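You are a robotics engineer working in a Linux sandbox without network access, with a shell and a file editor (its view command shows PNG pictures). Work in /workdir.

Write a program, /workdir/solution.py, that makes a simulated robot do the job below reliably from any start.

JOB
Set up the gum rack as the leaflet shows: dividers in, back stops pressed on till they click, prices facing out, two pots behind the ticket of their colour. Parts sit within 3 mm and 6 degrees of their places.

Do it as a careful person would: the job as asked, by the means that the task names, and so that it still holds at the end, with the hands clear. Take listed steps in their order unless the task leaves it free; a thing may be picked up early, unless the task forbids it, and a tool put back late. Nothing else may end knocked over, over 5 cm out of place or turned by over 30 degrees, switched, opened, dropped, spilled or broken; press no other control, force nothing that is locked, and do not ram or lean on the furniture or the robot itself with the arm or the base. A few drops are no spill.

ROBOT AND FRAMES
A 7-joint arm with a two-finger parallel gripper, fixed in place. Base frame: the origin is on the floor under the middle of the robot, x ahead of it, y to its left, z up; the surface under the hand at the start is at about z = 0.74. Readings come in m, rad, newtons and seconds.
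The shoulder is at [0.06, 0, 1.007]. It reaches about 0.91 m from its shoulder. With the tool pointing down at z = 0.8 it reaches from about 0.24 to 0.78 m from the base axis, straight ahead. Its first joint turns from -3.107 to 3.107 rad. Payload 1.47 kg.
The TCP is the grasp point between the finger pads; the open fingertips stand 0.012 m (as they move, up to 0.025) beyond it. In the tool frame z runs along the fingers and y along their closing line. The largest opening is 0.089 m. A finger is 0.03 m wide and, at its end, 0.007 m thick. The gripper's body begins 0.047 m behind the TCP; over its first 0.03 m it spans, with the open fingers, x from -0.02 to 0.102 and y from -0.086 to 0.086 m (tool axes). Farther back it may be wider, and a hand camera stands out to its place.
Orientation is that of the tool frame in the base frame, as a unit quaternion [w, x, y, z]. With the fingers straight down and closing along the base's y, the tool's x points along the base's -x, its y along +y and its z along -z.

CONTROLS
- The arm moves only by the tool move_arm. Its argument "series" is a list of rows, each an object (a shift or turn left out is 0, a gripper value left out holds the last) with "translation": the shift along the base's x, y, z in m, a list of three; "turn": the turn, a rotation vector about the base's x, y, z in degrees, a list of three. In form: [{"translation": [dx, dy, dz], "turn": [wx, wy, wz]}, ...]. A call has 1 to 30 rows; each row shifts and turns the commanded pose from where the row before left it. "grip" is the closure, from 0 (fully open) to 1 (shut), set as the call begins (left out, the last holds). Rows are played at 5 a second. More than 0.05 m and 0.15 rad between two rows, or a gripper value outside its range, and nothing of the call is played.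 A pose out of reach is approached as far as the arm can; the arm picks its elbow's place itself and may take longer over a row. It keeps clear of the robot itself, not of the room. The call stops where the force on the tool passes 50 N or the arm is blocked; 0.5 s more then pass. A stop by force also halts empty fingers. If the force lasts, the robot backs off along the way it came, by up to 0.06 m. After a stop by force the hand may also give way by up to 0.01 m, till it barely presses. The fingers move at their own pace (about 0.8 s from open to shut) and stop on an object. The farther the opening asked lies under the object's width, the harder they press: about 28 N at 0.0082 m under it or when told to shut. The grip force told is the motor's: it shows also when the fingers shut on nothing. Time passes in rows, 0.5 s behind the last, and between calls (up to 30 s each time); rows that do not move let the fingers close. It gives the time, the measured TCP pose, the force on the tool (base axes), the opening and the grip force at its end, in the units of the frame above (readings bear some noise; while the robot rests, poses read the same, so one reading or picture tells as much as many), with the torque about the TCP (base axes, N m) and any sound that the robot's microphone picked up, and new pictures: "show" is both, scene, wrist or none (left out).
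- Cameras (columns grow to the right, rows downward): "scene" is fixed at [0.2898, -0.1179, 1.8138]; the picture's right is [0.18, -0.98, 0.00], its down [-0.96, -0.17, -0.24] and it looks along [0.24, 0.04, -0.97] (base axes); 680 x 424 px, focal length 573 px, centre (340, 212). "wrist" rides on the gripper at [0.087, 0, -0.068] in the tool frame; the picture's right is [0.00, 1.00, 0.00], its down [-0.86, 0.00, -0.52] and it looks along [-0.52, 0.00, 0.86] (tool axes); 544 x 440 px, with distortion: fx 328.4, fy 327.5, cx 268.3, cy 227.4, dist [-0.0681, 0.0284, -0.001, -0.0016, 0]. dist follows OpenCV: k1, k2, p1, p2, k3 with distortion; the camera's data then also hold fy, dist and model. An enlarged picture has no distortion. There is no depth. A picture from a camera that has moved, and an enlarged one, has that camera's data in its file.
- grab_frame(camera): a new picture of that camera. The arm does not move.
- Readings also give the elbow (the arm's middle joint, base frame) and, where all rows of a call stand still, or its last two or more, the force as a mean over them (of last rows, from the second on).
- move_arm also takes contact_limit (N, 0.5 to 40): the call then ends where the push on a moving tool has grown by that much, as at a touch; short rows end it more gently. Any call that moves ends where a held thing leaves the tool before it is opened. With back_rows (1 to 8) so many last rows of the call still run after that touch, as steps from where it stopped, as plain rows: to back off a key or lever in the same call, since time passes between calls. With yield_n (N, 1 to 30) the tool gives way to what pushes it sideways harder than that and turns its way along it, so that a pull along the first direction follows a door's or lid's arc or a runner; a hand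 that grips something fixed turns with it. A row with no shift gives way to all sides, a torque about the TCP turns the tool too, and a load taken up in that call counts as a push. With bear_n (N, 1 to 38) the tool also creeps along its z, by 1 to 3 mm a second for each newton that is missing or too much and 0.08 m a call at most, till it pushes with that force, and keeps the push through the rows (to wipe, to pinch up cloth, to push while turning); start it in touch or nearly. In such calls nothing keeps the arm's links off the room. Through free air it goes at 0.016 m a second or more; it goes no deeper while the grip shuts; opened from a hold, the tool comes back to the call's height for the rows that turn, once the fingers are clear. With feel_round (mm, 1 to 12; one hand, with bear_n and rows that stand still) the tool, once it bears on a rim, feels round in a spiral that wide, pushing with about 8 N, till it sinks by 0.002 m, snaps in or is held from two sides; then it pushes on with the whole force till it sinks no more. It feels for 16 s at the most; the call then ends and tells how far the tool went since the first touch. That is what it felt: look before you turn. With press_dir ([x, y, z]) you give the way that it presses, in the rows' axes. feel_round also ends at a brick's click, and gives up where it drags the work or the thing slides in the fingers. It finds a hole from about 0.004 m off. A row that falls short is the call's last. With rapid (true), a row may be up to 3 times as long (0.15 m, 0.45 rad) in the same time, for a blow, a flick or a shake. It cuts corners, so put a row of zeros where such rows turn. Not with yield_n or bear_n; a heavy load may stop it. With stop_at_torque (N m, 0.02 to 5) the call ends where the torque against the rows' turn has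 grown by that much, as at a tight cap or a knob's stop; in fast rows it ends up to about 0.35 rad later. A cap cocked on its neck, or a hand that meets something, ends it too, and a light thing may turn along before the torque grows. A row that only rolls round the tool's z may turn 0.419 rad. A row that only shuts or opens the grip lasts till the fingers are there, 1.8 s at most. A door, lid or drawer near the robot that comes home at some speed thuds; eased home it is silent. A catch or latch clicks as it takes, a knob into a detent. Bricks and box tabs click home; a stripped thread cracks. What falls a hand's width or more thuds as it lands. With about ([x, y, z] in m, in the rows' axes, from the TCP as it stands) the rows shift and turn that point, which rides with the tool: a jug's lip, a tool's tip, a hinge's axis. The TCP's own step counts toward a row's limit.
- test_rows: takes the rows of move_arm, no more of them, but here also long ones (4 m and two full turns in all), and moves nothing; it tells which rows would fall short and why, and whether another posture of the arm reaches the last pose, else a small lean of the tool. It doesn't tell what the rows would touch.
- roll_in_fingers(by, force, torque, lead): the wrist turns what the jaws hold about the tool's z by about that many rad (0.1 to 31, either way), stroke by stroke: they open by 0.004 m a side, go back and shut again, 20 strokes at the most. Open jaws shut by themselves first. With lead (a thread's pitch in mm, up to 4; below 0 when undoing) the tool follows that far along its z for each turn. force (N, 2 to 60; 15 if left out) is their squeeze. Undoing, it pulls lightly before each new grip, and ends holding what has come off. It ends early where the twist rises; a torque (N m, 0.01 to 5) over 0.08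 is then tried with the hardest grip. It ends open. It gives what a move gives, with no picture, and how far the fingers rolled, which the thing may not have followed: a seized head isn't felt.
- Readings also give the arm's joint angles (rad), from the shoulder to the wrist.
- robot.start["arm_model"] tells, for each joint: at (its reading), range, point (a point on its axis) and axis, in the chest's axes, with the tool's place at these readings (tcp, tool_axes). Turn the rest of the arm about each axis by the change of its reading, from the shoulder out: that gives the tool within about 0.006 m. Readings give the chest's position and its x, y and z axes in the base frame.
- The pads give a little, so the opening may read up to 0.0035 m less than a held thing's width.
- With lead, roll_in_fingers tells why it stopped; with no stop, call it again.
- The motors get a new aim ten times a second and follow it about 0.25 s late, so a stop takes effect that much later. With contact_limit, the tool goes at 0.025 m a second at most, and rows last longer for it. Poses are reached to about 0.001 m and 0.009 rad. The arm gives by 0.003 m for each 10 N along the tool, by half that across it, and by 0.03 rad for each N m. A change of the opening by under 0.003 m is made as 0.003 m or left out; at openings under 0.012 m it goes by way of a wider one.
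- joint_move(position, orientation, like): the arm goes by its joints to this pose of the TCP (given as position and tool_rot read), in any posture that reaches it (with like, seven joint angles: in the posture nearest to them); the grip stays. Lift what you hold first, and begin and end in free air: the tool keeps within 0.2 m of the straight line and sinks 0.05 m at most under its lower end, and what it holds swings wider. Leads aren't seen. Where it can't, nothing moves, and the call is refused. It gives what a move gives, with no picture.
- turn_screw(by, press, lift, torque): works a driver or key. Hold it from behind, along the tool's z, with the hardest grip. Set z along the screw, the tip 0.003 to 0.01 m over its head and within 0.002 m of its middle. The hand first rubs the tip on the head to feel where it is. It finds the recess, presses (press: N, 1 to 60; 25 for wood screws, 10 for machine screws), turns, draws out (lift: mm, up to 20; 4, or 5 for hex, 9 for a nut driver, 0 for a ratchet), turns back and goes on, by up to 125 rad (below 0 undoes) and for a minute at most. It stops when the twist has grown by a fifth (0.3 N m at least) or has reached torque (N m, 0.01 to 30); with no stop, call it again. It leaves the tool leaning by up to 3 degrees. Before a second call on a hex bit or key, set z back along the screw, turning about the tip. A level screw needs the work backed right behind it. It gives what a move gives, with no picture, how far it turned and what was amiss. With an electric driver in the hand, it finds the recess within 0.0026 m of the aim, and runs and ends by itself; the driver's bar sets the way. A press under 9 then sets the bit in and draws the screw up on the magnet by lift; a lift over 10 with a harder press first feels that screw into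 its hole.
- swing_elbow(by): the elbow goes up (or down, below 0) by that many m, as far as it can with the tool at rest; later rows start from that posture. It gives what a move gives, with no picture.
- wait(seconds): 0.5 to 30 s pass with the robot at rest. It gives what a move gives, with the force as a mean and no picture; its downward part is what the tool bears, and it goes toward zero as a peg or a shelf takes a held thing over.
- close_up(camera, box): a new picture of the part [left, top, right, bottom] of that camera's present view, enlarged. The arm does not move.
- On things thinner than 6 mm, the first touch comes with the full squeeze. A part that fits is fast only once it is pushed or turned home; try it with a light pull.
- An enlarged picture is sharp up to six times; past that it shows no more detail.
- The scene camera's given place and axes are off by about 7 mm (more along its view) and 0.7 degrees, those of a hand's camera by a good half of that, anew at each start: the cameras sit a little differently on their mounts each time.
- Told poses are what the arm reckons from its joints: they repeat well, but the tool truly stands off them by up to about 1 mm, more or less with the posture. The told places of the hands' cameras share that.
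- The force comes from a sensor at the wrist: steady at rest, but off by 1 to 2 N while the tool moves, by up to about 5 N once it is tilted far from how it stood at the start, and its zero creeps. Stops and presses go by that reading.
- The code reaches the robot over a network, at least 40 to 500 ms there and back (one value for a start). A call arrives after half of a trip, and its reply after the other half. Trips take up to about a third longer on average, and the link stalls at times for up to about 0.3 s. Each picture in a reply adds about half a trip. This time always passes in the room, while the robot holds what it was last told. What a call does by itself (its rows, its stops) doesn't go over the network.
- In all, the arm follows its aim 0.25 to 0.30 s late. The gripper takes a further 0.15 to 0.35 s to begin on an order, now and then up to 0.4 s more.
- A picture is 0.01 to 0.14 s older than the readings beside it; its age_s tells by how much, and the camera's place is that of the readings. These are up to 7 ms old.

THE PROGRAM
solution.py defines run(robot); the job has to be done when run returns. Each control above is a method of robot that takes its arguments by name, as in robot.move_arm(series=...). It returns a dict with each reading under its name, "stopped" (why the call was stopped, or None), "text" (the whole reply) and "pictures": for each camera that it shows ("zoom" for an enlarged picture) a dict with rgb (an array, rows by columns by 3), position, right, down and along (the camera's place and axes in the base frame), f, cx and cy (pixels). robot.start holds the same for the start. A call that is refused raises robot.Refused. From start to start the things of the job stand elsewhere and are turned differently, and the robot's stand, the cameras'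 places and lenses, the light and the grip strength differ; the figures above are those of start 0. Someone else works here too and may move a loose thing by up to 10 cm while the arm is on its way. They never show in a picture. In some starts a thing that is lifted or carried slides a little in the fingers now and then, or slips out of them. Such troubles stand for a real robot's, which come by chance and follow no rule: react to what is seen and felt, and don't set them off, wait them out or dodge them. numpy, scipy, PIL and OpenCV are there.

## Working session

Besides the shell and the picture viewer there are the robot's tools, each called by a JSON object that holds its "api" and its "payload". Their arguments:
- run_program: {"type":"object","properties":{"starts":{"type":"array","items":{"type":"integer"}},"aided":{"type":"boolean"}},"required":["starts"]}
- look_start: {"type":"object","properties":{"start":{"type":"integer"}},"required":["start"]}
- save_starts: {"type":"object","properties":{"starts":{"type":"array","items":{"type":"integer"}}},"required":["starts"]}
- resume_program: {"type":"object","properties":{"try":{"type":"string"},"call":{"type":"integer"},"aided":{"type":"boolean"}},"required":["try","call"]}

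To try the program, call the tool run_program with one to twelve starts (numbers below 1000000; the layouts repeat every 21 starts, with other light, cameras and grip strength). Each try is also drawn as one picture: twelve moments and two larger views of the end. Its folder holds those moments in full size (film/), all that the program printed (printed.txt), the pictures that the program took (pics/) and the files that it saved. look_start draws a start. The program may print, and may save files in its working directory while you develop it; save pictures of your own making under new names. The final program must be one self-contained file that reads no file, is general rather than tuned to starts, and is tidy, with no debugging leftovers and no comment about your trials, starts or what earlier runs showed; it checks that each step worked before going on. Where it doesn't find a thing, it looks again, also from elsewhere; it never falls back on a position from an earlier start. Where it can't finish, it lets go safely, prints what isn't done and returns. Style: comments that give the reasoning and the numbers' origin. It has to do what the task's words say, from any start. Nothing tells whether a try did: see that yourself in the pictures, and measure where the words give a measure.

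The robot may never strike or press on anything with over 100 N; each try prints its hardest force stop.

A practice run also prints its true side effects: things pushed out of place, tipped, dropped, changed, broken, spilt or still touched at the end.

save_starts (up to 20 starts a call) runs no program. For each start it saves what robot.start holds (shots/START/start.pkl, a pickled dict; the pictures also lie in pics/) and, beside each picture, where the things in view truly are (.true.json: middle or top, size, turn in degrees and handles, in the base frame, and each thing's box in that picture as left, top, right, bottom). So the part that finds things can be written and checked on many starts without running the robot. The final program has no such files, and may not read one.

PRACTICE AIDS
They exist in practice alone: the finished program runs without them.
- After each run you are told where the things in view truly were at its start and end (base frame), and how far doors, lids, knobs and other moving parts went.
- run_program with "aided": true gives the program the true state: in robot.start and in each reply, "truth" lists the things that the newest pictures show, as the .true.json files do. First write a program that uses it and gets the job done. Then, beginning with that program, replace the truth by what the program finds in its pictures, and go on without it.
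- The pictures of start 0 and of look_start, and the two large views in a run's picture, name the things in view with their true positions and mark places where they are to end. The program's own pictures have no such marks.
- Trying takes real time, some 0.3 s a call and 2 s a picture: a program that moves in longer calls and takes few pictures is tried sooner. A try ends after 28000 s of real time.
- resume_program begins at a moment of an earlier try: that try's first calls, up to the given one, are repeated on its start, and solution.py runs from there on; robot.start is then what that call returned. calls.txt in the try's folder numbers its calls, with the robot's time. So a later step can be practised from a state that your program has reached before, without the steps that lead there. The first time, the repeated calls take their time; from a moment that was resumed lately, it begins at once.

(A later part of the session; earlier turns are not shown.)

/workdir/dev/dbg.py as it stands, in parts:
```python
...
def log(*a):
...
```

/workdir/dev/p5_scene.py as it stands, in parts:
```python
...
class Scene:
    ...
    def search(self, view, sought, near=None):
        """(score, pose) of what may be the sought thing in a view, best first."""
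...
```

```bash
cd /workdir/dev && cat p5_scene.py; cat dbg.py | head -80
```

```text
# ---------------------------------------------------------------- the scene

class Scene:
    """What is known to stand on the table, and the looking that keeps it up to date."""

    def __init__(self, arm):
        self.arm = arm
        self.spots = {sought: [] for sought in ALL_SOUGHT}      # where things were last seen
        # The parts in the deck and in the stands, as (shape, pose in the holder's frame).
        self.inside = {sought: [(sought.part, slot) for slot in sought.slots]
                       for sought in ALL_SOUGHT}

    def frame(self, holder):
        return np.eye(4) if holder is None else self.spots[holder][0]

    def seat(self, goal):
        return self.frame(goal.holder) @ goal.seat

    def pose_of(self, goal):
        return self.seat(goal) @ goal.rest

    def filling(self, holder):
        return [piece for shape, place in self.inside[holder] for piece in moved(shape, place)]

    def in_deck(self, sought):
        """The poses of those of the sought things that have been put in."""
        return [self.frame(THE_DECK) @ place
                for shape, place in self.inside[THE_DECK] if shape is sought.shape]

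    def things(self):
        """(shape, pose) of everything known."""
        return [(shape, spot @ place) for sought, spots in self.spots.items() for spot in spots
                for shape, place in [(sought.shape, np.eye(4))] + self.inside[sought]]

    def pieces(self):
        return [piece for shape, place in self.things() for piece in bodies(moved(shape, place))]

    def forget(self, kind, part):
        """Strikes a part that is being worked on from the things that stand about."""
        def is_other(shape, place):
            return shape is not kind.shape or apart(place, part) > 0.015 or tilt_of(part) > 0.3

        for sought, spots in self.spots.items():
            spots[:] = [spot for spot in spots if is_other(sought.shape, spot)]
            self.inside[sought] = [(shape, place) for shape, place in self.inside[sought]
                                   if not spots or is_other(shape, spots[0] @ place)]

    # ---- things that stand upright

    def search(self, view, sought, near=None):
        """(score, pose) of what may be the sought thing in a view, best first."""
        plan = Plan(view, self.arm.level, None if near is None else near[:2, 3],
                    0.5 if near is None else 0.16 + sought.size)
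        filling = self.filling(sought)
        for piece in filling:       # a slot may be empty, and white sides are grey in the shade
            if sought.slots or piece.colour == WHITE:
                piece.colour = OTHER
        shape, found = sought.shape + filling, []
        guesses = plan.find(shape, sought.colour, sought.size, sought.height, sought.turns)
        for score, guess in guesses + ([] if near is None else [plan.slide(shape, near, 4 * MM)]):
            # Wood and orange also show on the floor, so the table has to lie round it.
            ring = np.c_[np.cos(ALL_ROUND), np.sin(ALL_ROUND), 0 * ALL_ROUND]
            around = view.labels_at(guess[:3, 3] + ring * (0.02 + 0.7 * sought.size))
            if ((around == TABLE).sum() < 0.2 * (around != UNSEEN).sum() or
                    any(apart(place, guess) < 0.015 for place in self.in_deck(sought))):
                continue
            place, agreement = self.refine([view], sought, guess, 4 * MM)
            log("  cand", sought.name, place, score, agreement)  #DBG
            # A fallen stop or pot shares up to 0.6 of an upright one's outline, so ask more.
            if agreement > (0.4 if sought.count == 1 else 0.67):
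                found.append((score + agreement, place))
        return distinct(found, 0.6 * sought.size)

    def refine(self, views, sought, guess, slack):
        """Lays a thing that stands on the table on the edges in the views."""
        guess = flat(*guess[:2, 3], self.arm.level, yaw_of(guess))
        shape, covers = sought.shape, self.filling(sought)
        if any(part in POTS.values() for part, _ in self.inside[sought]):
            shape, covers = shape + covers, []      # pots hide most of the deck, so they count
        spread = (0.01, 0.01, 0.7 * MM, 0.002, 0.002, 0.1 if len(sought.turns) > 1 else FIXED)
        return measure(views, shape, guess, spread, slack, moved(covers, guess))

    def survey(self, everywhere=False):
        """Looks over the table from above, and to the sides while something is missing."""
        arm, views = self.arm, []
        found = {sought: [] for sought in ALL_SOUGHT}
        left = {sought: sought.count - len(self.in_deck(sought)) for sought in ALL_SOUGHT}
        side = 1 if arm.azimuth(arm.tool[:3, 3]) > 0 else -1
        for azimuth in np.array([40, 0, -40, -80, 80]) * side * DEG:
            if len(views) >= 3 and not everywhere and all(
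                    sum(score > 1.3 for score, _ in found[each]) >= left[each] for each in found):
                break
            views.append(arm.go_and_look(arm.outlook(azimuth)))
            for sought in ALL_SOUGHT:
                found[sought] = distinct(found[sought] + self.search(views[-1], sought),
                                         0.6 * sought.size)
        for sought in ALL_SOUGHT:
            if found[sought] or sought.count > 1:
                self.spots[sought] = [place for _, place in found[sought][:left[sought]]]
            log("survey", sought.name, *[x for item in found[sought] for x in item])  #DBG
        return views

    def visit(self, sought):
        """Goes to look at where such a thing was last seen, and surveys the table again if
        it is gone: (view, its pose now)."""
        for sweep in range(3):
            spots = self.spots[sought]
            for spot in sorted(spots, key=lambda spot: norm(spot[:2, 3])):
                view = self.arm.view(apply(spot, (0, 0, sought.height)))
                found = [place for score, place in self.search(view, sought, spot) if score > 1.1]
                others = [other for other in spots if other is not spot]
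                if found:
                    place = min(found, key=lambda place: apart(place, spot))
                    log("  visit", sought.name, "MOVED" * int(apart(place, spot) > 0.015), apart(place, spot) / MM)  #DBG
                    spots[:] = [place] + [other for other in others if apart(other, place) > 0.03]
                    return view, place
                log("  visit", sought.name, "GONE")  #DBG
                if sought.count > 1:
                    spots[:] = others
            if sweep < 2:
                self.survey(everywhere=sweep > 0)
        raise Trouble(f"no {sought.name} is to be seen")

    def see(self, holder, views, least=0.5):
        """Measures the deck or a stand anew. False if it is not where it was."""
        place, agreement = self.refine(views, holder, self.frame(holder), 3 * MM)
        log("  deck", place, agreement)  #DBG
        if agreement > least:
            self.spots[holder] = [place]
        return agreement > least

    def take_stock(self, stand):
        """Goes to see which part is in which slot of a stand."""
        view, place = self.visit(stand)
        kinds = [A_DIVIDER] if stand is DIVIDERS else A_TICKET.values()
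        self.inside[stand] = []
        for slot, kind in itertools.product(stand.slots, kinds):
            part, agreement = measure([view], kind.shape, place @ slot,
                                      (MM, MM, FIXED, 0.04, FIXED, 0.01), 3 * MM,
                                      moved(stand.shape, place))
            log("  slot", kind.name, part, agreement, shows_colour(view, kind, part))  #DBG
            if agreement > 0.5 and shows_colour(view, kind, part):
                self.inside[stand].append((kind.shape, inv(place) @ part))

    def locate(self, kind):
        """Where a part of this kind waits for its turn."""
        if not is_flat(kind):
            return Goal(None, self.visit(kind.source)[1], np.eye(4))
        for _ in range(2):
            self.take_stock(kind.source)
            goals = [Goal(kind.source, place, np.eye(4))
                     for shape, place in self.inside[kind.source] if shape is kind.shape]
            if goals:
                return min(goals, key=lambda goal: norm(self.pose_of(goal)[:2, 3]))
        raise Trouble(f"no {kind.name} is in its stand")

    def confirm(self, kind, goal):
        """Looks, from two sides if need be, whether a part is at a place: its pose, or None.
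        A ticket is always seen from both, since a back in the shade can pass for a label."""
        views = []
        for side in (-1, 1):
            x, y, _ = self.pose_of(goal)[:3, :3].T
            sides = [side * y] if is_ticket(kind) else [y, -y] if side < 0 else [x, -x]
            middle = apply(self.pose_of(goal), middle_of(kind.shape))
            views.append(self.arm.view(middle, 0.26, sides))
            if goal.holder and not self.see(goal.holder, views[-1:]):
                views = [self.visit(goal.holder)[0]]
            if is_ticket(kind) and side < 0:
                continue
            # One view cannot tell a higher part from a nearer one, so the height is taken as
            # known. In a slot, so is the place of the foot; there the part can only lean.
            spread, leans = (2 * MM, 2 * MM, 0.4 * MM, 0.005, 0.01, 0.02), [0]
            if is_flat(kind) and goal.holder:
                spread, leans = (MM, 0.3 * MM, 0.4 * MM, 0.05, 0.01, 0.02), [0, -3, 3]
            covers = self.pieces()
            fits = [measure(views, kind.shape, self.pose_of(goal) @ tipped(x=lean), spread, 4 * MM,
                            covers, self.seat(goal), printed=is_ticket(kind)) for lean in leans]
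            part, agreement = max(fits, key=lambda item: item[1])
            log("CONFIRM", kind.name, untwist(inv(self.pose_of(goal)) @ part) * 1e3, agreement, any(shows_colour(view, kind, part) for view in views))  #DBG
            if agreement > 0.6 and any(shows_colour(view, kind, part) for view in views):
                return right_way_round(views, kind, part, covers) if is_ticket(kind) else part
        return None

    # ---- parts that have fallen

    def hunt(self, kind, near=None):
        """The pose of a part that may lie anyhow: near a point, or else anywhere."""
        arm = self.arm
        alike = {ORANGE} if kind is A_STOP else {kind.colour, OTHER, *FLAVOURS}
        known = [piece for piece in self.pieces() if piece.colour in alike]
        known += moved(LEAFLET, arm.leaflet)
        start = arm.tool[:3, 3] if near is None else near
        azimuths = sorted(np.arange(-80, 81, 32) * DEG, key=lambda a: abs(a - arm.azimuth(start)))
        tried = []
        for azimuth in [None] * (near is not None) + azimuths:
            view = (arm.view((*near[:2], arm.level), 0.34) if azimuth is None
                    else arm.go_and_look(arm.outlook(azimuth)))
            plan = Plan(view, arm.level + 0.015, ignoring=known)
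            patches = plan.patches(kind.colour, 28 * MM if is_ticket(kind) else 6 * MM)
            log("HUNT", kind.name, azimuth, *[patch * 1e3 for patch in patches])  #DBG
            for patch in sorted(patches, key=lambda patch: norm(patch - start[:2]))[:3]:
                if norm(patch - arm.shoulder[:2]) < 0.9 and sum(
                        norm(patch - other) < 0.03 for other in tried) < 2:
                    tried.append(patch)
                    part = self.size_up(kind, np.r_[patch, plan.level], known)
                    if part is not None:
                        return part
        raise Trouble(f"no {kind.name} is to be found")

    def size_up(self, kind, centre, known):
        """The pose of a part near `centre`, from three sides; None if it is something else."""
        arm, views = self.arm, []
        for angle in arm.azimuth(centre) + np.array([0, 120, -120]) * DEG:
            with contextlib.suppress(Trouble):
                views.append(arm.view(centre, 0.27, [(np.cos(angle), np.sin(angle), 0)]))
        dbg_stray(self, kind, centre, known, views)  #DBG
        if len(views) < 2:
            return None
        if apart(pose(centre), self.frame(THE_DECK)) < 0.12:    # it may have shifted the deck
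            self.see(THE_DECK, views)
        return self.make_out(kind, centre, known, views)

    def make_out(self, kind, centre, known, views):
        level, middle, covers = self.arm.level, middle_of(kind.shape), self.pieces()
        plans = [Plan(view, level, centre[:2], 0.2, ignoring=known) for view in views]
        for plan in plans if is_ticket(kind) else ():
            plan.patches(kind.colour, 28 * MM)      # fills in the label

        def fitted(guess, spread, slack):
            return measure(views, kind.shape, guess, spread, slack, covers,
                           pose(apply(guess, middle)), printed=is_ticket(kind))

        fits = []
        for score, part in attitudes(plans, kind.shape, centre):
            for slack in (6 * MM, 2 * MM):
                part, agreement = fitted(part, (5 * MM,) * 3 + (0.1,) * 3, slack)
            log("  attitude", part, score, agreement, heights(kind.shape, part)[0] / MM)  #DBG
            if heights(kind.shape, part)[0] > level - 3 * MM:
                fits.append((agreement + 0.5 * score, agreement, part))
            if len(fits) >= 10 and max(agreement for _, agreement, _ in fits) > 0.8:
                break
        _, agreement, part = max(fits, key=lambda item: item[0], default=(0, 0, None))
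        if agreement < 0.55:
            return None
        # Most likely it rests on one of its faces, and on the table.
        level_part, level_agreement = fitted(settled(kind.shape, part),
                                             (MM, MM, MM, FIXED, FIXED, 0.02), 2 * MM)
        log("  settled", level_part, level_agreement, agreement, heights(kind.shape, level_part)[0] / MM)  #DBG
        if level_agreement > max(agreement - 0.2, 0.55):
            above = heights(kind.shape, level_part)[0] - level
            part = raised(level_part, -above * (above < 3 * MM))
        return right_way_round(views, kind, part, covers) if is_ticket(kind) else part

    def bare_spots(self, near, radius):
        """A few bare places on the table, in easy reach and close to the point `near`."""
        arm, spots = self.arm, []
        for swing in np.array([0, 30, -30, 60, -60]) * DEG:
            azimuth = np.clip(arm.azimuth(near) + swing, -1.4, 1.4)
            plan = Plan(arm.go_and_look(arm.outlook(azimuth)), arm.level, cell=4 * MM)
            bare = cv2.morphologyEx((plan.labels == TABLE).astype(np.uint8), cv2.MORPH_CLOSE,
                                    np.ones((2, 2)))
            room = cv2.distanceTransform(bare, cv2.DIST_L2, 3) * plan.cell
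            rows, columns = np.nonzero(room > radius)
            places = plan.corner + np.c_[columns, rows] * plan.cell
            places = places[np.abs(norm(places - arm.shoulder[:2], axis=1) - 0.485) < 0.135]
            spots = distinct(spots + [(-norm(place - near[:2]), flat(*place, arm.level))
                                      for place in places[::3]], 0.07)
            if len(spots) >= 3:
                break
        return [place for _, place in spots[:5]]

    # ---- getting ready

    def read_leaflet(self, views):
        """Places the leaflet, and returns the lanes' flavours as it shows them."""
        arm = self.arm
        for azimuth in np.array([20, -20, 60, -60, 0]) * DEG:
            arm.leaflet, length = find_leaflet(views, arm.level)
            orders = [read_lanes(view, arm.leaflet) for view in views if length > 0.3]
            log("leaflet", arm.leaflet, length, orders)  #DBG
            if any(orders):
                return next(filter(None, orders))
            views = views + [arm.go_and_look(arm.outlook(azimuth))]
        raise Trouble("the leaflet cannot be read")

    def see_fingers(self):
        """Finds the camera's true place on the hand from the shut fingers, and returns the
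        view. It may be 10 mm off its told place, so the fit starts from all over that range."""
        arm = self.arm
        azimuth = arm.azimuth(arm.tool[:3, 3])
        round_tips = np.vstack([grid([15], (-9, 9), (12, 22)), grid([15], (-4, 4), [26])])
        arm.grip(0)
        others = sorted(np.arange(-70, 71, 20) * DEG, key=lambda other: abs(other - azimuth))
        for turn in [azimuth] + others:
            arm.travel(arm.outlook(turn))
            view = arm.look(3, apply(arm.tool, (0.015, 0, 0.012)))
            fits = []
            for shift in grid(range(-12, 13, 4), range(-12, 13, 4), [0]):
                start = arm.mount @ pose(shift)
                tips = Sight(view, SHUT_FINGERS, lambda x, start=start: inv(start @ pose(x)))
                x = fit([tips], [3 * MM] * 3, 2.5 * MM)
                fits.append((tips.agreement(x) - norm(x + shift), start @ pose(x)))
            agreement, mount = max(fits, key=lambda item: item[0])
            view.camera, view.blanked = view.tool @ mount, view.labels
            behind = view.labels_at(apply(view.tool, round_tips))
            log("fingers", agreement, behind, untwist(inv(arm.mount) @ mount) * 1e3)  #DBG
            if agreement > 0.9 and DARK not in behind:      # black on black would mislead
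                arm.mount = mount
                arm.grip(FULL_OPENING)
                return view
        raise Trouble("the fingers cannot be made out in the hand camera")

    def calibrate(self, fingers):
        """Finds the camera's true aim, and the table's height, from the deck seen from three
        sides together with the view of the fingers. False if these do not agree."""
        arm = self.arm
        deck, mount = self.visit(THE_DECK)[1], arm.mount
        middle = deck[:3, 3]
        # Unknown: the mount, the deck, and how far the tool stands off each told pose.
        spread = [2 * MM] * 3 + [0.007] * 3 + [0.01] * 3 + [0.001, 0.001, 0.05] + [0.3 * MM] * 9
        sights = [Sight(fingers, SHUT_FINGERS, lambda x: inv(mount @ twist(x[:6])))]
        for turn, lean, distance in ((0, 10, 0.3), (-110, 0, 0.25), (110, 0, 0.25)):
            ahead = pose(-apply(mount, (0, 0, distance)))
            options = [(abs(other - turn) * DEG,
                        hand(middle, arm.azimuth(middle) + other * DEG, lean * DEG) @ ahead)
                       for other in range(turn - 60, turn + 61, 10)]
            _, tool = easiest(options, arm.strain)
            if tool is None:
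                return False
            view = arm.go_and_look(tool, 1.2, middle)

            def place(x, first=9 + 3 * len(sights), tool=view.tool):
                camera = pose(x[first:first + 3]) @ tool @ mount @ twist(x[:6])
                return inv(camera) @ deck @ twist(x[6:12])

            sights.append(Sight(view, DECK, place, moved(view.in_hand, inv(deck) @ view.tool)))
        for slack in (5 * MM, 10 * MM, 15 * MM):
            x = fit(sights, spread, slack)
            log("calibrated", x[:6] * 1e3, np.array([s.agreement(x) for s in sights]), deck @ twist(x[6:12]))  #DBG
            dbg_fit(sights, x, 0)  #DBG
            if min(sight.agreement(x) for sight in sights) > 0.7:
                arm.mount, self.spots[THE_DECK] = mount @ twist(x[:6]), [deck @ twist(x[6:12])]
                arm.level = self.frame(THE_DECK)[2, 3]
                return True
        return False


DROPS = {}  # {"divider": (0, 0.8), "ticket": (0, 0.8), "stop": (0, 0.6), "pot": (0, 0.4)}
DROPSEED = 0
FAKE = False
DROPMAX = 4
ONLY = {}
DROPTILT = 0
DBG = {"n": 0, "save": False, "log": None, "tag": ""}
def log(*a):
    def f(v):
        if isinstance(v, np.ndarray) and v.shape == (4, 4):
            u = untwist(v); return "<" + " ".join(f"{x*1e3:.1f}" for x in u[:3]) + "|" + " ".join(f"{x/DEG:.1f}" for x in u[3:]) + ">"
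        if isinstance(v, np.ndarray): return "[" + " ".join(f"{x:.2f}" for x in v.ravel()) + "]"
        if isinstance(v, (float, np.floating)): return f"{v:.2f}"
        return str(v)
    s = " ".join(f(v) for v in a)
    if DBG["log"] is None: print(s)
    else: DBG["log"].write(s + "\n"); DBG["log"].flush()
def dbg_fit(sights, x, agreement):
    DBG["n"] += 1
    if DBG["log"] is not None or DBG["save"]:
        log("   fit", DBG["n"], x[:6] * 1e3, "agree", agreement, [len(s.points) for s in sights])
    if DBG["save"]:
        ims = []
        for s in sights:
            im = (255 * (s.view.rgb[:, :, ::-1] / 255) ** 0.7).astype(np.uint8); im = cv2.copyMakeBorder(im, 0, 600, 0, 0, 0)[:446].copy()
            ok = s.clear & (np.abs(s.misses(x)) < max(1.0, 0.3 * MM * s.scale))
            for u, o in zip(s.view.pixels(apply(s.place(x), s.points)), ok):
                cv2.circle(im, tuple(np.round(u).astype(int).tolist()), 1, (0, 255, 0) if o else (0, 0, 255), -1)
            ims.append(im)
        cv2.imwrite(f"{DBG['tag']}fit{DBG['n']:03d}.jpg", np.hstack(ims), [1, 80])
def dbg_start(robot):
    DBG["log"] = open("log.txt", "w"); DBG["save"] = True; DBG["truth"] = []; DBG["deck"] = None
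def dbg_reply(arm, reply):
    DBG["time"] = reply.get("time")
    if DBG["log"] is None: return
    t = reply.get("text", "")
    extra = {k: v for k, v in reply.items() if k not in ('stopped','text','time','position','tool_rot','contact_force','mean force','ft_torque','gripper_width','grip_force','joint angles','elbow','pictures','truth','stops so far','arm_model','chest position','chest axes') and 'joints allow' not in k}
    log("      t", reply.get("time"), np.array(reply["position"]) * 1e3, "w", reply["gripper_width"] * 1e3, "F", np.array(reply["contact_force"]), "j", np.array(reply["joint angles"]), reply.get("stopped") or "", extra or "")
def dbg_truth(reply):
    if reply.get("truth") is not None: DBG["truth"] = [t for t in reply["truth"] if isinstance(t, dict)]
def dbg_near(kind, frame):
    h = max(p.corners[:, 2].max() + p.radius for p in kind.shape if p.corners is not None)
    c = apply(frame, (0, 0, h / 2)); key = kind.name.split()[-1]
    ts = [t for t in DBG.get("truth", []) if key in t["name"]]
    if not ts: return None
    t = min(ts, key=lambda t: norm(np.array(t["centre"]) - c))
    return (np.array(t["centre"]) - c) @ frame[:3, :3] * 1e3, t["yaw"], round(yaw_of(frame) / DEG, 1), t.get("tilt")
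def dbg_cmp(kind, frame):
    r = dbg_near(kind, frame)
    if r: log("    truth-est", *r)
def dbg_seat(kind, seat):
    d = [t for t in DBG.get("truth", []) if t["name"] == "lane deck"]
    if d:
        r = dbg_near(kind, flat(*d[0]["centre"][:2], 0.74, d[0]["yaw"] * DEG) @ seat)
        if r: log("    truth-seat", *r)
def dbg_dump(kind, views, anchor, arm, scene, grip):
    if not DBG.get("dump", True): return
    import pickle
    DBG["k"] = DBG.get("k", 0) + 1
    pics = [dict(v.picture, rgb=cv2.imencode(".png", v.picture["rgb"])[1]) for v in views]
    pickle.dump(dict(name=kind.name, pics=pics, tool=arm.tool, w=arm.opening, mount=arm.mount, gain=[v.gain for v in views], anchor=anchor, pinch=grip.pinch, things=dbg_things(scene), truth=DBG["truth"]), open(f"held{DBG['k']:03d}.pkl", "wb"))
def dbg_things(scene):
    shapes = [DECK, DIVIDER, BACK_STOP, DIVIDER_STAND, TICKET_STAND, *TICKETS.values(), *POTS.values()]
    return [([s is shape for s in shapes].index(True), p) for shape, p in scene.things()]
def dbg_shot(arm, tag):
    DBG["shot"] = DBG.get("shot", 0) + 1
    r = arm.robot.grab_frame(camera="wrist"); dbg_truth(r)
    log("  SHOT", tag, DBG["shot"], [(t["name"], t["centre"], t["yaw"], t.get("tilt")) for t in DBG["truth"] if norm(np.array(t["centre"]) - arm.tool[:3, 3]) < 0.07])
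    cv2.imwrite(f"shot{DBG['shot']:03d}.jpg", r["pictures"]["wrist"]["rgb"][:, :, ::-1])
def dbg_stray(scene, kind, centre, known, views):
    import pickle
    DBG["s"] = DBG.get("s", 0) + 1
    pics = [dict(v.picture, rgb=cv2.imencode(".png", v.picture["rgb"])[1]) for v in views]
    shapes = [DECK, DIVIDER, BACK_STOP, DIVIDER_STAND, TICKET_STAND, *TICKETS.values(), *POTS.values()]
    index = lambda shape: [s is shape for s in shapes].index(True)
    pickle.dump(dict(name=kind.name, pics=pics, tools=[v.tool for v in views], w=scene.arm.opening, mount=scene.arm.mount, gain=[v.gain for v in views], centre=centre, level=scene.arm.level,
                     leaflet=scene.arm.leaflet, things=[(index(s), p) for s, p in scene.things()], truth=DBG["truth"]), open(f"stray{DBG['s']:03d}.pkl", "wb"))
    if views: cv2.imwrite(f"stray{DBG['s']:03d}.jpg", np.hstack([v.rgb[:, :, ::-1] for v in views]))
```

```bash
cd /workdir && grep -n "out of reach" runs/029_start19/log.txt | head -5 | cut -c1-220; L=$(grep -n "out of reach" runs/029_start19/log.txt | head -1 | cut -d: -f1); sed -n "$((L-75)),$((L+12))p" runs/029_start19/log.txt | grep -v "fit " | cut -c1-170
```

```text
802:      t 340.40 [557.70 397.20 907.70] w 5.60 F [0.30 -0.50 -0.40] j [1.32 0.91 -0.87 1.19 0.23 1.33 1.66]  {'out of reach, approached as far as the arm can': 'row 1'}
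1037:      t 432.90 [603.40 279.60 868.60] w 18.10 F [-0.30 -0.30 -0.60] j [0.24 0.59 0.31 1.54 -0.20 1.04 -1.12]  {'out of reach, approached as far as the arm can': 'row 1'}
1168:      t 495.50 [650.80 285.60 868.20] w 18.10 F [-0.20 0.10 -0.30] j [0.26 0.76 0.30 1.25 -0.22 1.16 -1.15]  {'out of reach, approached as far as the arm can': 'row 1'}
1217:      t 539.80 [440.20 -63.30 894.80] w 88.80 F [-0.40 0.30 1.50] j [0.38 -0.23 -1.07 2.97 -1.02 -0.54 0.17]  {'out of reach, approached as far as the arm can': 'row 1'}
1230:      t 548.80 [628.40 292.10 973.70] w 88.80 F [0.20 -0.20 -0.30] j [0.09 0.69 0.63 1.16 -0.39 1.41 0.19]  {'out of reach, approached as far as the arm can': 'row 1'}
      t 272.40 [469.30 366.40 869.00] w 18.30 F [0.10 -0.60 -0.30] j [0.46 0.38 0.30 1.86 -0.14 0.92 -1.06]  
      t 274.20 [469.40 366.60 845.10] w 18.30 F [-0.20 -0.30 -0.20] j [0.46 0.42 0.29 1.87 -0.15 0.87 -1.05]  
  hover <486.7 371.9 738.7|-0.0 0.0 -72.1> [0.75 -0.02 -0.23 -0.33 0.26 -0.65] 0.99
    truth-est [108.87 276.15 1.49] -108.00 -72.10 0
      t 275.50 [469.40 366.70 845.40] w 18.30 F [0.00 -0.30 -0.30] j [0.46 0.42 0.29 1.87 -0.15 0.87 -1.05]  
      t 278.10 [469.40 366.90 800.90] w 18.30 F [0.00 -0.40 -0.20] j [0.48 0.50 0.27 1.90 -0.19 0.77 -1.01]  
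      t 279.20 [469.30 366.90 800.90] w 18.30 F [-0.10 -0.40 -0.30] j [0.47 0.49 0.28 1.91 -0.19 0.75 -1.03]  
  at grasp [0.35 -0.52 -0.39 -6.52 7.63 -2.00] [0.47 0.49 0.28 1.91 -0.19 0.75 -1.03]
      t 280.60 [469.40 366.40 800.60] w 4.80 F [-0.10 -0.40 -0.10] j [0.47 0.50 0.28 1.91 -0.18 0.76 -1.03]  
  gripped 4.80
      t 282.20 [469.90 366.00 820.40] w 4.80 F [-0.10 -0.20 -0.70] j [0.46 0.46 0.29 1.90 -0.17 0.81 -1.04]  
  lifted 4.80 None [-0.10 -0.20 -0.70]
put deck <431.8 -84.1 751.2|-0.0 -0.0 107.6> lean 0.46
      t 288.50 [448.80 -78.10 906.70] w 4.80 F [0.00 -0.20 -0.40] j [-0.10 -0.16 -0.09 2.40 -0.03 0.90 1.09]  
  held [0.02 -0.02 -0.22 -2.83 -0.79 -3.64] 0.99
    truth-est [-62.99 -1.04 -93.96] 107.00 107.80 0
  deck <482.4 -68.0 739.9|0.0 0.0 107.4> 0.98
      t 293.20 [449.20 -77.50 823.40] w 4.80 F [-0.20 -0.30 -0.60] j [-0.10 0.01 -0.09 2.50 -0.01 0.63 1.07]  
  held [0.24 -0.00 -0.63 -1.45 0.19 -4.56] 0.99
    truth-est [-62.70 0.48 -11.22] 107.00 107.80 0
  deck <482.7 -68.1 740.0|-0.0 -0.0 107.4> 0.92
  line 1.26 0.26 [0.00 -1.00 0.00 0.00 0.00 -1.00]
      t 294.80 [448.90 -78.70 823.50] w 4.80 F [-0.10 -0.40 -0.50] j [-0.10 0.01 -0.09 2.50 -0.01 0.63 1.08]  
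  line 0.55 0.50 [1.00 0.00 0.00 0.00 1.00 -1.00]
      t 296.60 [448.90 -78.80 815.20] w 4.80 F [0.10 -0.20 -0.50] j [-0.10 0.03 -0.09 2.51 -0.01 0.60 1.08]  
      t 297.70 [449.10 -78.70 817.40] w 4.80 F [0.00 -0.30 -0.50] j [-0.10 0.02 -0.09 2.51 -0.01 0.61 1.08]  
      t 299.50 [449.20 -78.70 812.70] w 4.80 F [-0.60 -0.10 0.30] j [-0.10 0.03 -0.09 2.51 -0.01 0.59 1.08] stopped in row 6: the force on the tool changed by as much as 
  down 0.20 stopped in row 6: the force on the tool changed by as much as was asked; the commanded pose now lies on the row's line, as far along as the tool got [-0.21 0.
      t 301.20 [449.40 -78.50 812.40] w 4.80 F [-1.30 0.00 12.80] j [-0.10 0.04 -0.09 2.51 -0.01 0.59 1.09]  
  pressed -0.15 12 
      t 302.80 [448.90 -78.40 811.40] w 4.80 F [-3.50 0.10 20.60] j [-0.10 0.04 -0.09 2.52 -0.01 0.58 1.08]  {'heard': 'snap'}
  pressed -1.19 20 snap
      t 304.50 [448.80 -78.40 811.40] w 18.80 F [0.00 -0.50 -0.40] j [-0.10 0.03 -0.09 2.52 -0.01 0.58 1.09]  
      t 306.10 [444.50 -77.50 844.60] w 18.80 F [0.00 -0.30 -0.30] j [-0.10 -0.06 -0.09 2.50 -0.02 0.70 1.10]  
      t 307.10 [444.80 -77.50 868.80] w 18.80 F [-0.20 -0.40 -0.40] j [-0.10 -0.11 -0.09 2.48 -0.03 0.78 1.10]  
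      t 308.80 [444.80 -77.60 868.90] w 88.80 F [0.00 -0.50 -0.30] j [-0.10 -0.11 -0.09 2.48 -0.03 0.78 1.10]  
DONE back stop [0.00 0.00 0.00 0.00 -0.00 0.00]
    truth-seat [-62.37 -0.47 -0.30] 107.00 107.00 0
      t 313.10 [708.10 315.30 965.80] w 88.80 F [-0.40 0.00 0.70] j [0.17 0.56 0.36 1.52 -0.32 0.58 0.20]  
      t 314.40 [708.00 315.00 966.30] w 88.80 F [-0.50 0.00 0.70] j [0.45 0.53 0.00 1.53 -0.01 0.56 0.01]  
  cand back stop <783.2 353.6 739.6|0.0 -0.0 -107.6> 0.81 0.97
  cand back stop <784.4 353.2 740.0|-0.0 -0.0 -18.4> 0.72 0.47
  cand back stop <777.2 356.0 740.0|0.0 -0.0 66.8> 0.67 0.44
  cand back stop <783.2 352.9 739.8|-0.0 0.0 158.6> 0.67 0.46
  cand back stop <783.2 353.6 739.6|0.0 -0.0 -107.6> 0.82 0.97
  visit back stop  3.53
      t 317.10 [508.90 219.90 1099.40] w 88.80 F [-0.40 0.20 0.60] j [0.44 -0.35 0.02 2.25 0.01 0.65 0.00]  
  by rest 1.98 9612 0
take back stop <783.2 353.6 739.6|0.0 -0.0 -107.6> grip <16.8 -18.0 62.5|-0.0 -155.0 -0.0> 5.00 0.00 lean 25.00
      t 320.60 [509.30 220.00 1099.70] w 19.20 F [-0.50 0.10 0.90] j [0.44 -0.34 0.01 2.25 0.01 0.65 -0.01]  
      t 323.40 [755.40 325.30 873.90] w 19.20 F [-0.50 -0.10 0.50] j [0.34 1.02 0.03 0.86 0.38 1.01 -1.07]  
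      t 325.60 [755.20 324.90 842.70] w 19.20 F [-0.50 0.00 0.30] j [0.34 1.05 0.04 0.90 0.38 0.95 -1.10]  
  hover <782.7 353.7 739.6|-0.0 -0.0 -107.2> [-0.00 -0.53 -0.03 0.14 -0.32 7.80] 0.87
    truth-est [0.63 0.48 0.41] -108.00 -107.20 0
      t 326.90 [755.30 325.00 843.10] w 19.20 F [-0.40 0.00 0.30] j [0.33 1.06 0.04 0.89 0.38 0.96 -1.11]  
      t 329.70 [759.30 343.00 802.10] w 19.20 F [-0.80 -0.10 0.10] j [0.35 1.20 0.05 0.75 0.37 0.95 -1.09]  
      t 330.70 [761.10 342.30 802.20] w 19.20 F [-0.70 -0.10 0.00] j [0.35 1.21 0.04 0.74 0.37 0.95 -1.08]  
  at grasp [-0.55 0.71 -0.14 -2.12 0.51 0.83] [0.35 1.21 0.04 0.74 0.37 0.95 -1.08]
      t 332.20 [761.40 342.30 803.00] w 5.60 F [-0.50 0.00 1.60] j [0.35 1.20 0.04 0.74 0.37 0.95 -1.08]  
  gripped 5.60
      t 333.80 [760.90 342.60 821.90] w 5.60 F [-0.60 0.00 -0.20] j [0.35 1.18 0.04 0.73 0.36 0.98 -1.07]  
  lifted 5.60 None [-0.60 0.00 -0.20]
put None <551.2 373.4 740.0|0.0 0.0 120.0> lean 25.15
      t 338.90 [557.50 397.50 907.60] w 5.60 F [0.10 -0.40 -0.20] j [1.32 0.92 -0.87 1.19 0.23 1.33 1.66]  
      t 340.40 [557.70 397.20 907.70] w 5.60 F [0.30 -0.50 -0.40] j [1.32 0.91 -0.87 1.19 0.23 1.33 1.66]  {'out of reach, approached as far as the arm can': 'row 1'}
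  held [-0.57 -0.42 1.37 8.83 6.17 2.33] 0.82
```

```bash
cd /workdir && ls runs | tr '\n' ' '; echo; cat > dev/jstat.py <<'EOF'
import sys,re,numpy as np
# joint statistics over debug logs: how often the wrist strays
for f in sys.argv[1:]:
    try: L=open(f+"/log.txt").read().splitlines()
    except Exception: continue
    J=[];oor=0
    for l in L:
        m=re.search(r" j \[([^\]]+)\]",l)
        if m: J.append([float(x) for x in m.group(1).split()])
        oor+= "out of reach, appr" in l
    if not J: continue
    J=np.array(J)
    print(f.split('/')[-1], len(J), "|j3|max %.2f"%np.abs(J[:,2]).max(), "|j5|max %.2f"%np.abs(J[:,4]).max(), "n(j5>1.2) %d"%(np.abs(J[:,4])>1.2).sum(), "j6min %.2f"%J[:,5].min(), "|j7|max %.2f"%np.abs(J[:,6]).max(), "oor",oor)
EOF
python3 dev/jstat.py runs/02[0-9]_* | tail -70
```

```text
002_start3 003_start3 004_start3 005_start3 006_start3 007_start21 007_start22 007_start23 007_start25 007_start26 007_start28 007_start29 007_start30 007_start31 008_start4 009_start0 009_start1 009_start2 009_start3 009_start4 009_start5 010_start0 010_start1 010_start3 010_start6 010_start7 010_start8 011_start21 011_start22 011_start23 011_start24 011_start25 011_start26 011_start27 011_start28 011_start29 011_start30 011_start31 011_start6 012_start21 012_start22 013_start42 013_start43 013_start44 013_start45 013_start46 013_start47 013_start48 013_start49 013_start50 013_start51 013_start52 014_start43 014_start44 014_start46 014_start48 014_start49 014_start52 015_start63 015_start64 015_start65 015_start66 015_start67 015_start68 016_start63 016_start64 016_start66 016_start67 017_start63 017_start64 017_start66 017_start67 018_start69 018_start70 018_start71 018_start72 018_start73 019_start84 019_start85 019_start86 019_start87 020_start88 020_start89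 020_start90 020_start91 021_start88 021_start89 021_start91 021_start92 022_start66 022_start67 022_start93 022_start94 023_start105 023_start107 023_start110 024_start126 024_start129 024_start131 024_start133 024_start134 024_start135 025_start11 025_start12 025_start13 025_start14 025_start15 026_start12 026_start13 027_start138 027_start139 027_start140 028_start16 028_start17 028_start18 028_start19 028_start20 029_start19 
020_start88 509 |j3|max 1.83 |j5|max 2.10 n(j5>1.2) 31 j6min -0.30 |j7|max 2.88 oor 15
020_start89 719 |j3|max 2.94 |j5|max 2.10 n(j5>1.2) 5 j6min 0.20 |j7|max 2.60 oor 16
020_start90 508 |j3|max 1.16 |j5|max 3.08 n(j5>1.2) 18 j6min -0.62 |j7|max 2.85 oor 25
020_start91 586 |j3|max 2.26 |j5|max 1.08 n(j5>1.2) 0 j6min 0.42 |j7|max 2.85 oor 9
021_start88 478 |j3|max 1.11 |j5|max 2.19 n(j5>1.2) 32 j6min 0.11 |j7|max 2.60 oor 17
021_start89 621 |j3|max 2.32 |j5|max 2.95 n(j5>1.2) 51 j6min -1.51 |j7|max 3.04 oor 12
021_start91 405 |j3|max 2.23 |j5|max 2.12 n(j5>1.2) 3 j6min -0.27 |j7|max 2.82 oor 6
021_start92 589 |j3|max 1.12 |j5|max 2.09 n(j5>1.2) 13 j6min 0.24 |j7|max 2.98 oor 18
022_start66 269 |j3|max 1.12 |j5|max 0.59 n(j5>1.2) 0 j6min 0.57 |j7|max 2.71 oor 19
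022_start67 416 |j3|max 1.11 |j5|max 0.80 n(j5>1.2) 0 j6min 0.35 |j7|max 2.72 oor 5
022_start93 680 |j3|max 0.94 |j5|max 1.14 n(j5>1.2) 0 j6min 0.37 |j7|max 2.93 oor 10
022_start94 396 |j3|max 2.02 |j5|max 1.17 n(j5>1.2) 0 j6min 0.60 |j7|max 2.85 oor 21
023_start105 286 |j3|max 2.04 |j5|max 2.04 n(j5>1.2) 7 j6min 0.27 |j7|max 2.33 oor 6
023_start107 319 |j3|max 3.04 |j5|max 2.10 n(j5>1.2) 10 j6min 0.26 |j7|max 2.72 oor 17
023_start110 260 |j3|max 2.29 |j5|max 2.17 n(j5>1.2) 5 j6min 0.25 |j7|max 2.77 oor 8
024_start126 397 |j3|max 0.75 |j5|max 2.09 n(j5>1.2) 5 j6min 0.27 |j7|max 2.89 oor 4
024_start129 553 |j3|max 1.03 |j5|max 2.04 n(j5>1.2) 10 j6min 0.25 |j7|max 2.49 oor 11
024_start131 432 |j3|max 1.14 |j5|max 2.15 n(j5>1.2) 3 j6min 0.23 |j7|max 2.42 oor 7
024_start133 402 |j3|max 0.98 |j5|max 2.12 n(j5>1.2) 6 j6min 0.26 |j7|max 2.34 oor 3
024_start134 409 |j3|max 1.15 |j5|max 2.07 n(j5>1.2) 9 j6min 0.24 |j7|max 2.31 oor 5
024_start135 437 |j3|max 1.28 |j5|max 2.13 n(j5>1.2) 7 j6min -0.42 |j7|max 2.77 oor 5
026_start12 492 |j3|max 2.37 |j5|max 2.05 n(j5>1.2) 15 j6min -0.34 |j7|max 2.96 oor 14
026_start13 417 |j3|max 0.71 |j5|max 2.04 n(j5>1.2) 6 j6min 0.23 |j7|max 2.68 oor 4
027_start138 470 |j3|max 1.50 |j5|max 2.07 n(j5>1.2) 26 j6min -0.53 |j7|max 2.84 oor 9
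027_start139 310 |j3|max 1.24 |j5|max 1.88 n(j5>1.2) 14 j6min 0.04 |j7|max 2.55 oor 7
027_start140 358 |j3|max 1.26 |j5|max 2.08 n(j5>1.2) 10 j6min 0.19 |j7|max 2.62 oor 19
029_start19 630 |j3|max 1.74 |j5|max 2.76 n(j5>1.2) 71 j6min -1.66 |j7|max 3.07 oor 55
```

```bash
cd /workdir && awk '/^      t /{t=$2} t>528 && t<548' runs/029_start19/log.txt | grep -v "fit \|cand\|truth" | cut -c1-150; echo ......; awk '/^      t /{t=$2} t>575 && t<690' runs/029_start19/log.txt | grep -v "fit \|cand\|truth" | sed 's/F \[[^]]*\]//; s/out of reach, approached as far as the arm can/OOR/' | cut -c1-150 | head -90
```

```text
      t 529.10 [565.10 -41.00 846.60] w 18.10 F [-0.10 -0.10 -0.30] j [0.13 0.28 -0.23 2.06 0.09 0.81 1.12]  
      t 530.10 [565.30 -41.00 868.80] w 18.10 F [-0.20 -0.20 -0.20] j [0.14 0.24 -0.23 2.04 0.08 0.87 1.13]  
      t 532.00 [565.20 -41.10 868.60] w 88.80 F [-0.40 -0.10 -0.30] j [0.14 0.24 -0.23 2.04 0.08 0.87 1.13]  
      t 535.00 [576.40 -39.40 950.10] w 88.80 F [-0.40 0.00 -0.40] j [0.02 0.17 -0.10 1.88 0.02 1.09 -0.27]  
  deck <481.8 -67.8 739.6|-0.1 -0.1 107.5> 0.75
      t 537.60 [440.10 -63.00 894.60] w 88.80 F [-0.20 0.40 1.10] j [0.84 -0.74 -1.04 3.04 0.63 -0.40 -1.22]  
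      t 539.80 [440.20 -63.30 894.80] w 88.80 F [-0.40 0.30 1.50] j [0.38 -0.23 -1.07 2.97 -1.02 -0.54 0.17]  {'out of reach, approached as far as the
      t 544.00 [439.90 -63.40 894.70] w 88.80 F [-0.20 0.40 1.40] j [-0.17 -0.41 0.02 2.83 2.00 0.29 -2.24]  
  deck <482.2 -67.4 739.9|0.0 -0.0 107.6> 0.87
CONFIRM peach ticket [0.31 -0.07 -0.10 -4.21 -2.86 2.55] 0.99 True
  ways [0.97 0.78 0.82 0.82 0.29 0.40 0.35 0.34]
  seated? 0.37 0.30
DONE peach ticket [0.31 -0.07 -0.10 -4.21 -2.86 2.55]
      t 547.80 [628.50 292.20 974.00] w 88.80 F [-0.20 -0.20 0.00] j [0.04 0.72 0.72 1.15 -0.45 1.42 0.22]  
......
      t 576.90 [546.30 75.70 890.70] w 4.10  j [0.84 1.31 -1.64 1.46 -1.82 -1.65 3.06]  {'OOR': 'row 18 (row 18: joint 6, 7 at its end (1 is at the sh
  held [-0.28 -0.07 -0.04 -1.41 -1.03 -0.31] 0.99
  deck <482.8 -67.9 739.7|-0.0 0.0 107.8> 0.96
      t 581.70 [527.50 36.00 854.00] w 4.10  j [0.87 1.44 -1.71 1.74 -1.67 -1.66 3.06]  {'OOR': 'row 19 (row 19: joint 6, 7 at its end (1 is at the sh
  held [-0.15 -0.11 -0.06 -0.48 0.18 1.68] 0.96
  deck <483.2 -68.7 739.7|-0.0 0.0 108.1> 0.87
  line 39.53 3.22 [20.00 -18.00 0.00 0.00 7.00 -49.00]
      t 583.00 [527.40 35.10 853.30] w 4.10  j [0.87 1.44 -1.71 1.74 -1.66 -1.65 3.06]  {'OOR': 'row 1 (row 1: joint 6, 7 at its end (1 is at the shou
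  line 38.54 3.25 [20.00 -17.00 0.00 -1.00 8.00 -49.00]
      t 583.90 [527.40 34.00 853.10] w 4.10  j [0.87 1.44 -1.71 1.74 -1.67 -1.65 3.06]  {'OOR': 'row 1 (row 1: joint 6, 7 at its end (1 is at the shou
  line 37.42 3.15 [19.00 -16.00 0.00 -1.00 6.00 -48.00]
      t 584.70 [526.90 33.10 853.20] w 4.10  j [0.87 1.44 -1.71 1.74 -1.67 -1.65 3.06]  {'OOR': 'row 1 (row 1: joint 6, 7 at its end (1 is at the shou
  line 38.68 3.19 [20.00 -15.00 0.00 -1.00 6.00 -48.00]
      t 585.60 [525.80 33.20 853.10] w 4.10  j [0.88 1.44 -1.71 1.76 -1.66 -1.65 3.06]  {'OOR': 'row 1 (row 1: joint 6, 7 at its end (1 is at the shou
  line 39.44 2.99 [22.00 -15.00 0.00 0.00 9.00 -47.00]
      t 586.40 [525.80 32.20 853.30] w 4.10  j [0.87 1.44 -1.71 1.76 -1.66 -1.65 3.06]  {'OOR': 'row 1 (row 1: joint 6, 7 at its end (1 is at the shou
  line 39.98 3.04 [22.00 -14.00 0.00 0.00 8.00 -47.00]
      t 587.20 [525.30 31.40 853.10] w 4.10  j [0.87 1.44 -1.71 1.77 -1.66 -1.65 3.05]  {'OOR': 'row 1 (row 1: joint 6, 7 at its end (1 is at the shou
  line 40.79 2.94 [21.00 -14.00 0.00 0.00 8.00 -47.00]
      t 588.10 [525.20 30.00 853.10] w 4.10  j [0.87 1.44 -1.71 1.77 -1.66 -1.65 3.06]  {'OOR': 'row 1 (row 1: joint 6, 7 at its end (1 is at the shou
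  line 41.40 2.88 [22.00 -12.00 0.00 -1.00 9.00 -46.00]
      t 589.00 [524.60 29.10 853.20] w 4.10  j [0.87 1.44 -1.71 1.77 -1.66 -1.65 3.06]  {'OOR': 'row 1 (row 1: joint 6, 7 at its end (1 is at the shou
      t 591.40 [524.80 29.80 844.60] w 4.10  j [0.88 1.41 -1.67 1.78 -1.68 -1.60 3.06] stopped in row 9: the force on the tool changed by as much as w
  down 44.07 stopped in row 9: the force on the tool changed by as much as was asked; the commanded pose now lies on the row's line, as far along as t
      t 593.00 [524.50 28.50 863.90] w 4.10  j [0.87 1.42 -1.72 1.76 -1.68 -1.66 3.06]  
  lifted 4.10 None [0.30 0.10 -0.20]
      t 593.80 [523.30 29.10 874.40] w 4.10  j [0.87 1.39 -1.72 1.75 -1.71 -1.65 3.06]  {'OOR': 'row 1 (row 1: joint 6, 7 at its end (1 is at the shou
      t 594.80 [523.30 29.00 874.30] w 4.10  j [0.87 1.39 -1.72 1.75 -1.71 -1.66 3.06]  {'OOR': 'row 1'}
      t 595.60 [523.10 27.80 874.10] w 4.10  j [0.87 1.39 -1.72 1.76 -1.71 -1.65 3.06]  {'OOR': 'row 1 (row 1: joint 6, 7 at its end (1 is at the shou
  held [-0.08 -0.03 -0.02 -1.51 -0.43 -2.33] 0.96
  deck <482.9 -68.0 739.8|-0.0 -0.0 107.7> 0.93
      t 596.90 [522.80 26.80 873.30] w 4.10  j [0.87 1.39 -1.72 1.76 -1.71 -1.65 3.07]  {'OOR': 'row 1 (row 1: joint 6, 7 at its end (1 is at the shou
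  held [-0.13 -0.11 -0.06 -1.24 -0.14 0.79] 0.97
  deck <482.9 -68.2 739.9|0.0 -0.0 107.9> 0.89
  line 46.85 2.87 [24.00 -9.00 0.00 0.00 9.00 -46.00]
      t 598.30 [522.80 26.00 873.20] w 4.10  j [0.86 1.39 -1.72 1.76 -1.71 -1.65 3.06]  {'OOR': 'row 1 (row 1: joint 6, 7 at its end (1 is at the shou
  line 47.26 2.85 [24.00 -8.00 0.00 0.00 7.00 -46.00]
      t 599.20 [522.10 25.10 873.00] w 4.10  j [0.87 1.38 -1.72 1.78 -1.70 -1.65 3.06]  {'OOR': 'row 1 (row 1: joint 6, 7 at its end (1 is at the shou
  line 47.68 2.83 [24.00 -7.00 0.00 -1.00 9.00 -45.00]
      t 600.00 [521.20 24.10 872.00] w 4.10  j [0.87 1.38 -1.72 1.78 -1.70 -1.64 3.05]  {'OOR': 'row 1 (row 1: joint 6, 7 at its end (1 is at the shou
  line 49.62 2.79 [25.00 -6.00 0.00 -1.00 9.00 -45.00]
      t 600.80 [520.80 22.80 871.90] w 4.10  j [0.87 1.38 -1.72 1.79 -1.70 -1.64 3.06]  {'OOR': 'row 1 (row 1: joint 6, 7 at its end (1 is at the shou
  line 50.64 2.63 [26.00 -5.00 0.00 0.00 10.00 -44.00]
      t 601.70 [520.70 22.00 871.70] w 4.10  j [0.87 1.38 -1.72 1.79 -1.70 -1.64 3.06]  {'OOR': 'row 1 (row 1: joint 6, 7 at its end (1 is at the shou
  line 51.21 2.66 [26.00 -4.00 0.00 0.00 8.00 -44.00]
      t 602.50 [520.80 22.10 871.80] w 4.10  j [0.87 1.38 -1.72 1.79 -1.70 -1.64 3.07]  {'OOR': 'row 1 (row 1: joint 6, 7 at its end (1 is at the shou
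  line 50.50 2.58 [26.00 -4.00 0.00 -1.00 11.00 -43.00]
      t 603.40 [520.40 21.00 872.00] w 4.10  j [0.87 1.38 -1.72 1.79 -1.70 -1.64 3.06]  {'OOR': 'row 1 (row 1: joint 6, 7 at its end (1 is at the shou
  line 51.79 2.55 [26.00 -3.00 0.00 -1.00 10.00 -43.00]
      t 604.20 [518.90 20.30 871.00] w 4.10  j [0.87 1.38 -1.71 1.80 -1.70 -1.64 3.06]  {'OOR': 'row 1 (row 1: joint 6, 7 at its end (1 is at the shou
      t 609.00 [519.40 19.60 844.60] w 4.10  j [0.88 1.33 -1.61 1.83 -1.73 -1.53 3.06] stopped in row 21: the force on the tool changed by as much as 
  down 43.86 stopped in row 21: the force on the tool changed by as much as was asked; the commanded pose now lies on the row's line, as far along as 
      t 626.20 [516.60 19.00 844.50] w 4.10  j [0.89 1.32 -1.62 1.85 -1.73 -1.51 3.06]  {'OOR': 'row 5 (row 5: joint 6, 7 at its end (1 is at the shou
  felt 43.81 None [10.73 23.60 43.81 -98.07 16.34 371.67]
      t 627.90 [515.00 18.90 860.60] w 4.10  j [0.89 1.28 -1.62 1.83 -1.78 -1.52 3.06]  
  lifted 4.10 None [0.20 0.20 -0.20]
      t 629.10 [515.00 18.70 894.00] w 4.10  j [0.87 1.33 -1.74 1.79 -1.75 -1.66 3.06]  {'OOR': 'row 3 (row 3: joint 6, 7 at its end (1 is at the shou
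      t 630.00 [514.90 18.80 894.00] w 4.10  j [0.87 1.33 -1.74 1.79 -1.75 -1.65 3.06]  {'OOR': 'row 1'}
      t 630.90 [514.60 17.70 894.00] w 4.10  j [0.87 1.33 -1.74 1.80 -1.75 -1.65 3.06]  {'OOR': 'row 1 (row 1: joint 6, 7 at its end (1 is at the shou
  held [-0.36 -0.07 -0.04 -1.08 -1.22 -1.03] 0.94
  deck <482.8 -67.9 739.9|0.0 -0.0 107.5> 0.98
      t 632.20 [514.30 16.70 891.70] w 4.10  j [0.87 1.33 -1.74 1.80 -1.75 -1.65 3.06]  {'OOR': 'row 1 (row 1: joint 6, 7 at its end (1 is at the shou
  held [-0.33 -0.09 -0.06 -1.31 -0.90 -0.69] 0.97
  deck <482.8 -68.0 739.7|-0.0 -0.0 107.6> 0.96
  line 62.10 2.46 [32.00 1.00 0.00 -2.00 10.00 -42.00]
      t 633.80 [514.20 15.90 890.90] w 4.10  j [0.87 1.33 -1.73 1.80 -1.75 -1.65 3.06]  {'OOR': 'row 1 (row 1: joint 6, 7 at its end (1 is at the shou
  line 62.66 2.48 [32.00 2.00 0.00 -3.00 11.00 -42.00]
      t 634.60 [513.90 14.90 890.80] w 4.10  j [0.87 1.33 -1.74 1.82 -1.74 -1.64 3.06]  {'OOR': 'row 1 (row 1: joint 6, 7 at its end (1 is at the shou
  line 62.72 2.38 [32.00 3.00 0.00 -2.00 10.00 -41.00]
      t 635.50 [513.70 14.10 890.70] w 4.10  j [0.87 1.33 -1.74 1.82 -1.75 -1.64 3.06]  {'OOR': 'row 1 (row 1: joint 6, 7 at its end (1 is at the shou
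  line 63.52 2.44 [32.00 4.00 0.00 -3.00 11.00 -41.00]
      t 636.30 [512.70 14.20 891.00] w 4.10  j [0.87 1.33 -1.74 1.82 -1.75 -1.64 3.06]  {'OOR': 'row 1 (row 1: joint 6, 7 at its end (1 is at the shou
  line 64.70 2.40 [33.00 3.00 0.00 -1.00 11.00 -40.00]
      t 637.20 [512.30 12.90 889.50] w 4.10  j [0.87 1.33 -1.74 1.83 -1.74 -1.64 3.06]  {'OOR': 'row 1 (row 1: joint 6, 7 at its end (1 is at the shou
  line 65.99 2.29 [34.00 5.00 0.00 -2.00 11.00 -40.00]
      t 638.00 [512.10 12.10 889.70] w 4.10  j [0.87 1.33 -1.74 1.83 -1.75 -1.64 3.06]  {'OOR': 'row 1 (row 1: joint 6, 7 at its end (1 is at the shou
  line 66.71 2.31 [35.00 6.00 0.00 -2.00 12.00 -40.00]
      t 638.90 [512.20 11.40 889.50] w 4.10  j [0.87 1.35 -1.74 1.83 -1.73 -1.65 3.06]  {'OOR': 'row 1 (row 1: joint 6, 7 at its end (1 is at the shou
  line 66.29 2.14 [34.00 6.00 0.00 -1.00 11.00 -39.00]
      t 639.70 [511.90 10.30 888.30] w 4.10  j [0.87 1.35 -1.74 1.83 -1.73 -1.65 3.06]  {'OOR': 'row 1 (row 1: joint 6, 7 at its end (1 is at the shou
      t 646.40 [511.80 10.70 843.80] w 4.10  j [0.89 1.28 -1.59 1.88 -1.75 -1.48 3.05]  
      t 651.60 [511.90 10.80 810.60] w 4.10  j [0.88 1.26 -1.50 1.91 -1.74 -1.39 3.04]  
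      t 652.80 [512.00 11.00 804.60] w 4.10  j [0.88 1.27 -1.49 1.91 -1.73 -1.38 3.03]  
      t 654.90 [512.20 10.80 800.20] w 4.10  j [0.87 1.27 -1.48 1.91 -1.72 -1.37 3.03] stopped in row 7: the force on the tool changed by as much as w
  down -0.31 stopped in row 7: the force on the tool changed by as much as was asked; the commanded pose now lies on the row's line, as far along as t
      t 656.10 [512.30 10.90 800.20] w 18.10  j [0.88 1.27 -1.48 1.91 -1.73 -1.37 3.03]  
      t 657.70 [507.20 9.40 844.90] w 18.10  j [0.90 1.21 -1.56 1.90 -1.81 -1.42 3.05]  
      t 658.80 [506.90 9.30 871.00] w 18.10  j [0.89 1.25 -1.64 1.87 -1.80 -1.51 3.06]  
      t 660.60 [506.90 9.30 870.90] w 88.80  j [0.89 1.25 -1.64 1.87 -1.80 -1.51 3.06]  
      t 663.50 [558.40 21.20 949.50] w 88.80  j [0.60 0.98 -1.29 1.22 -2.21 -1.55 2.32]  
```

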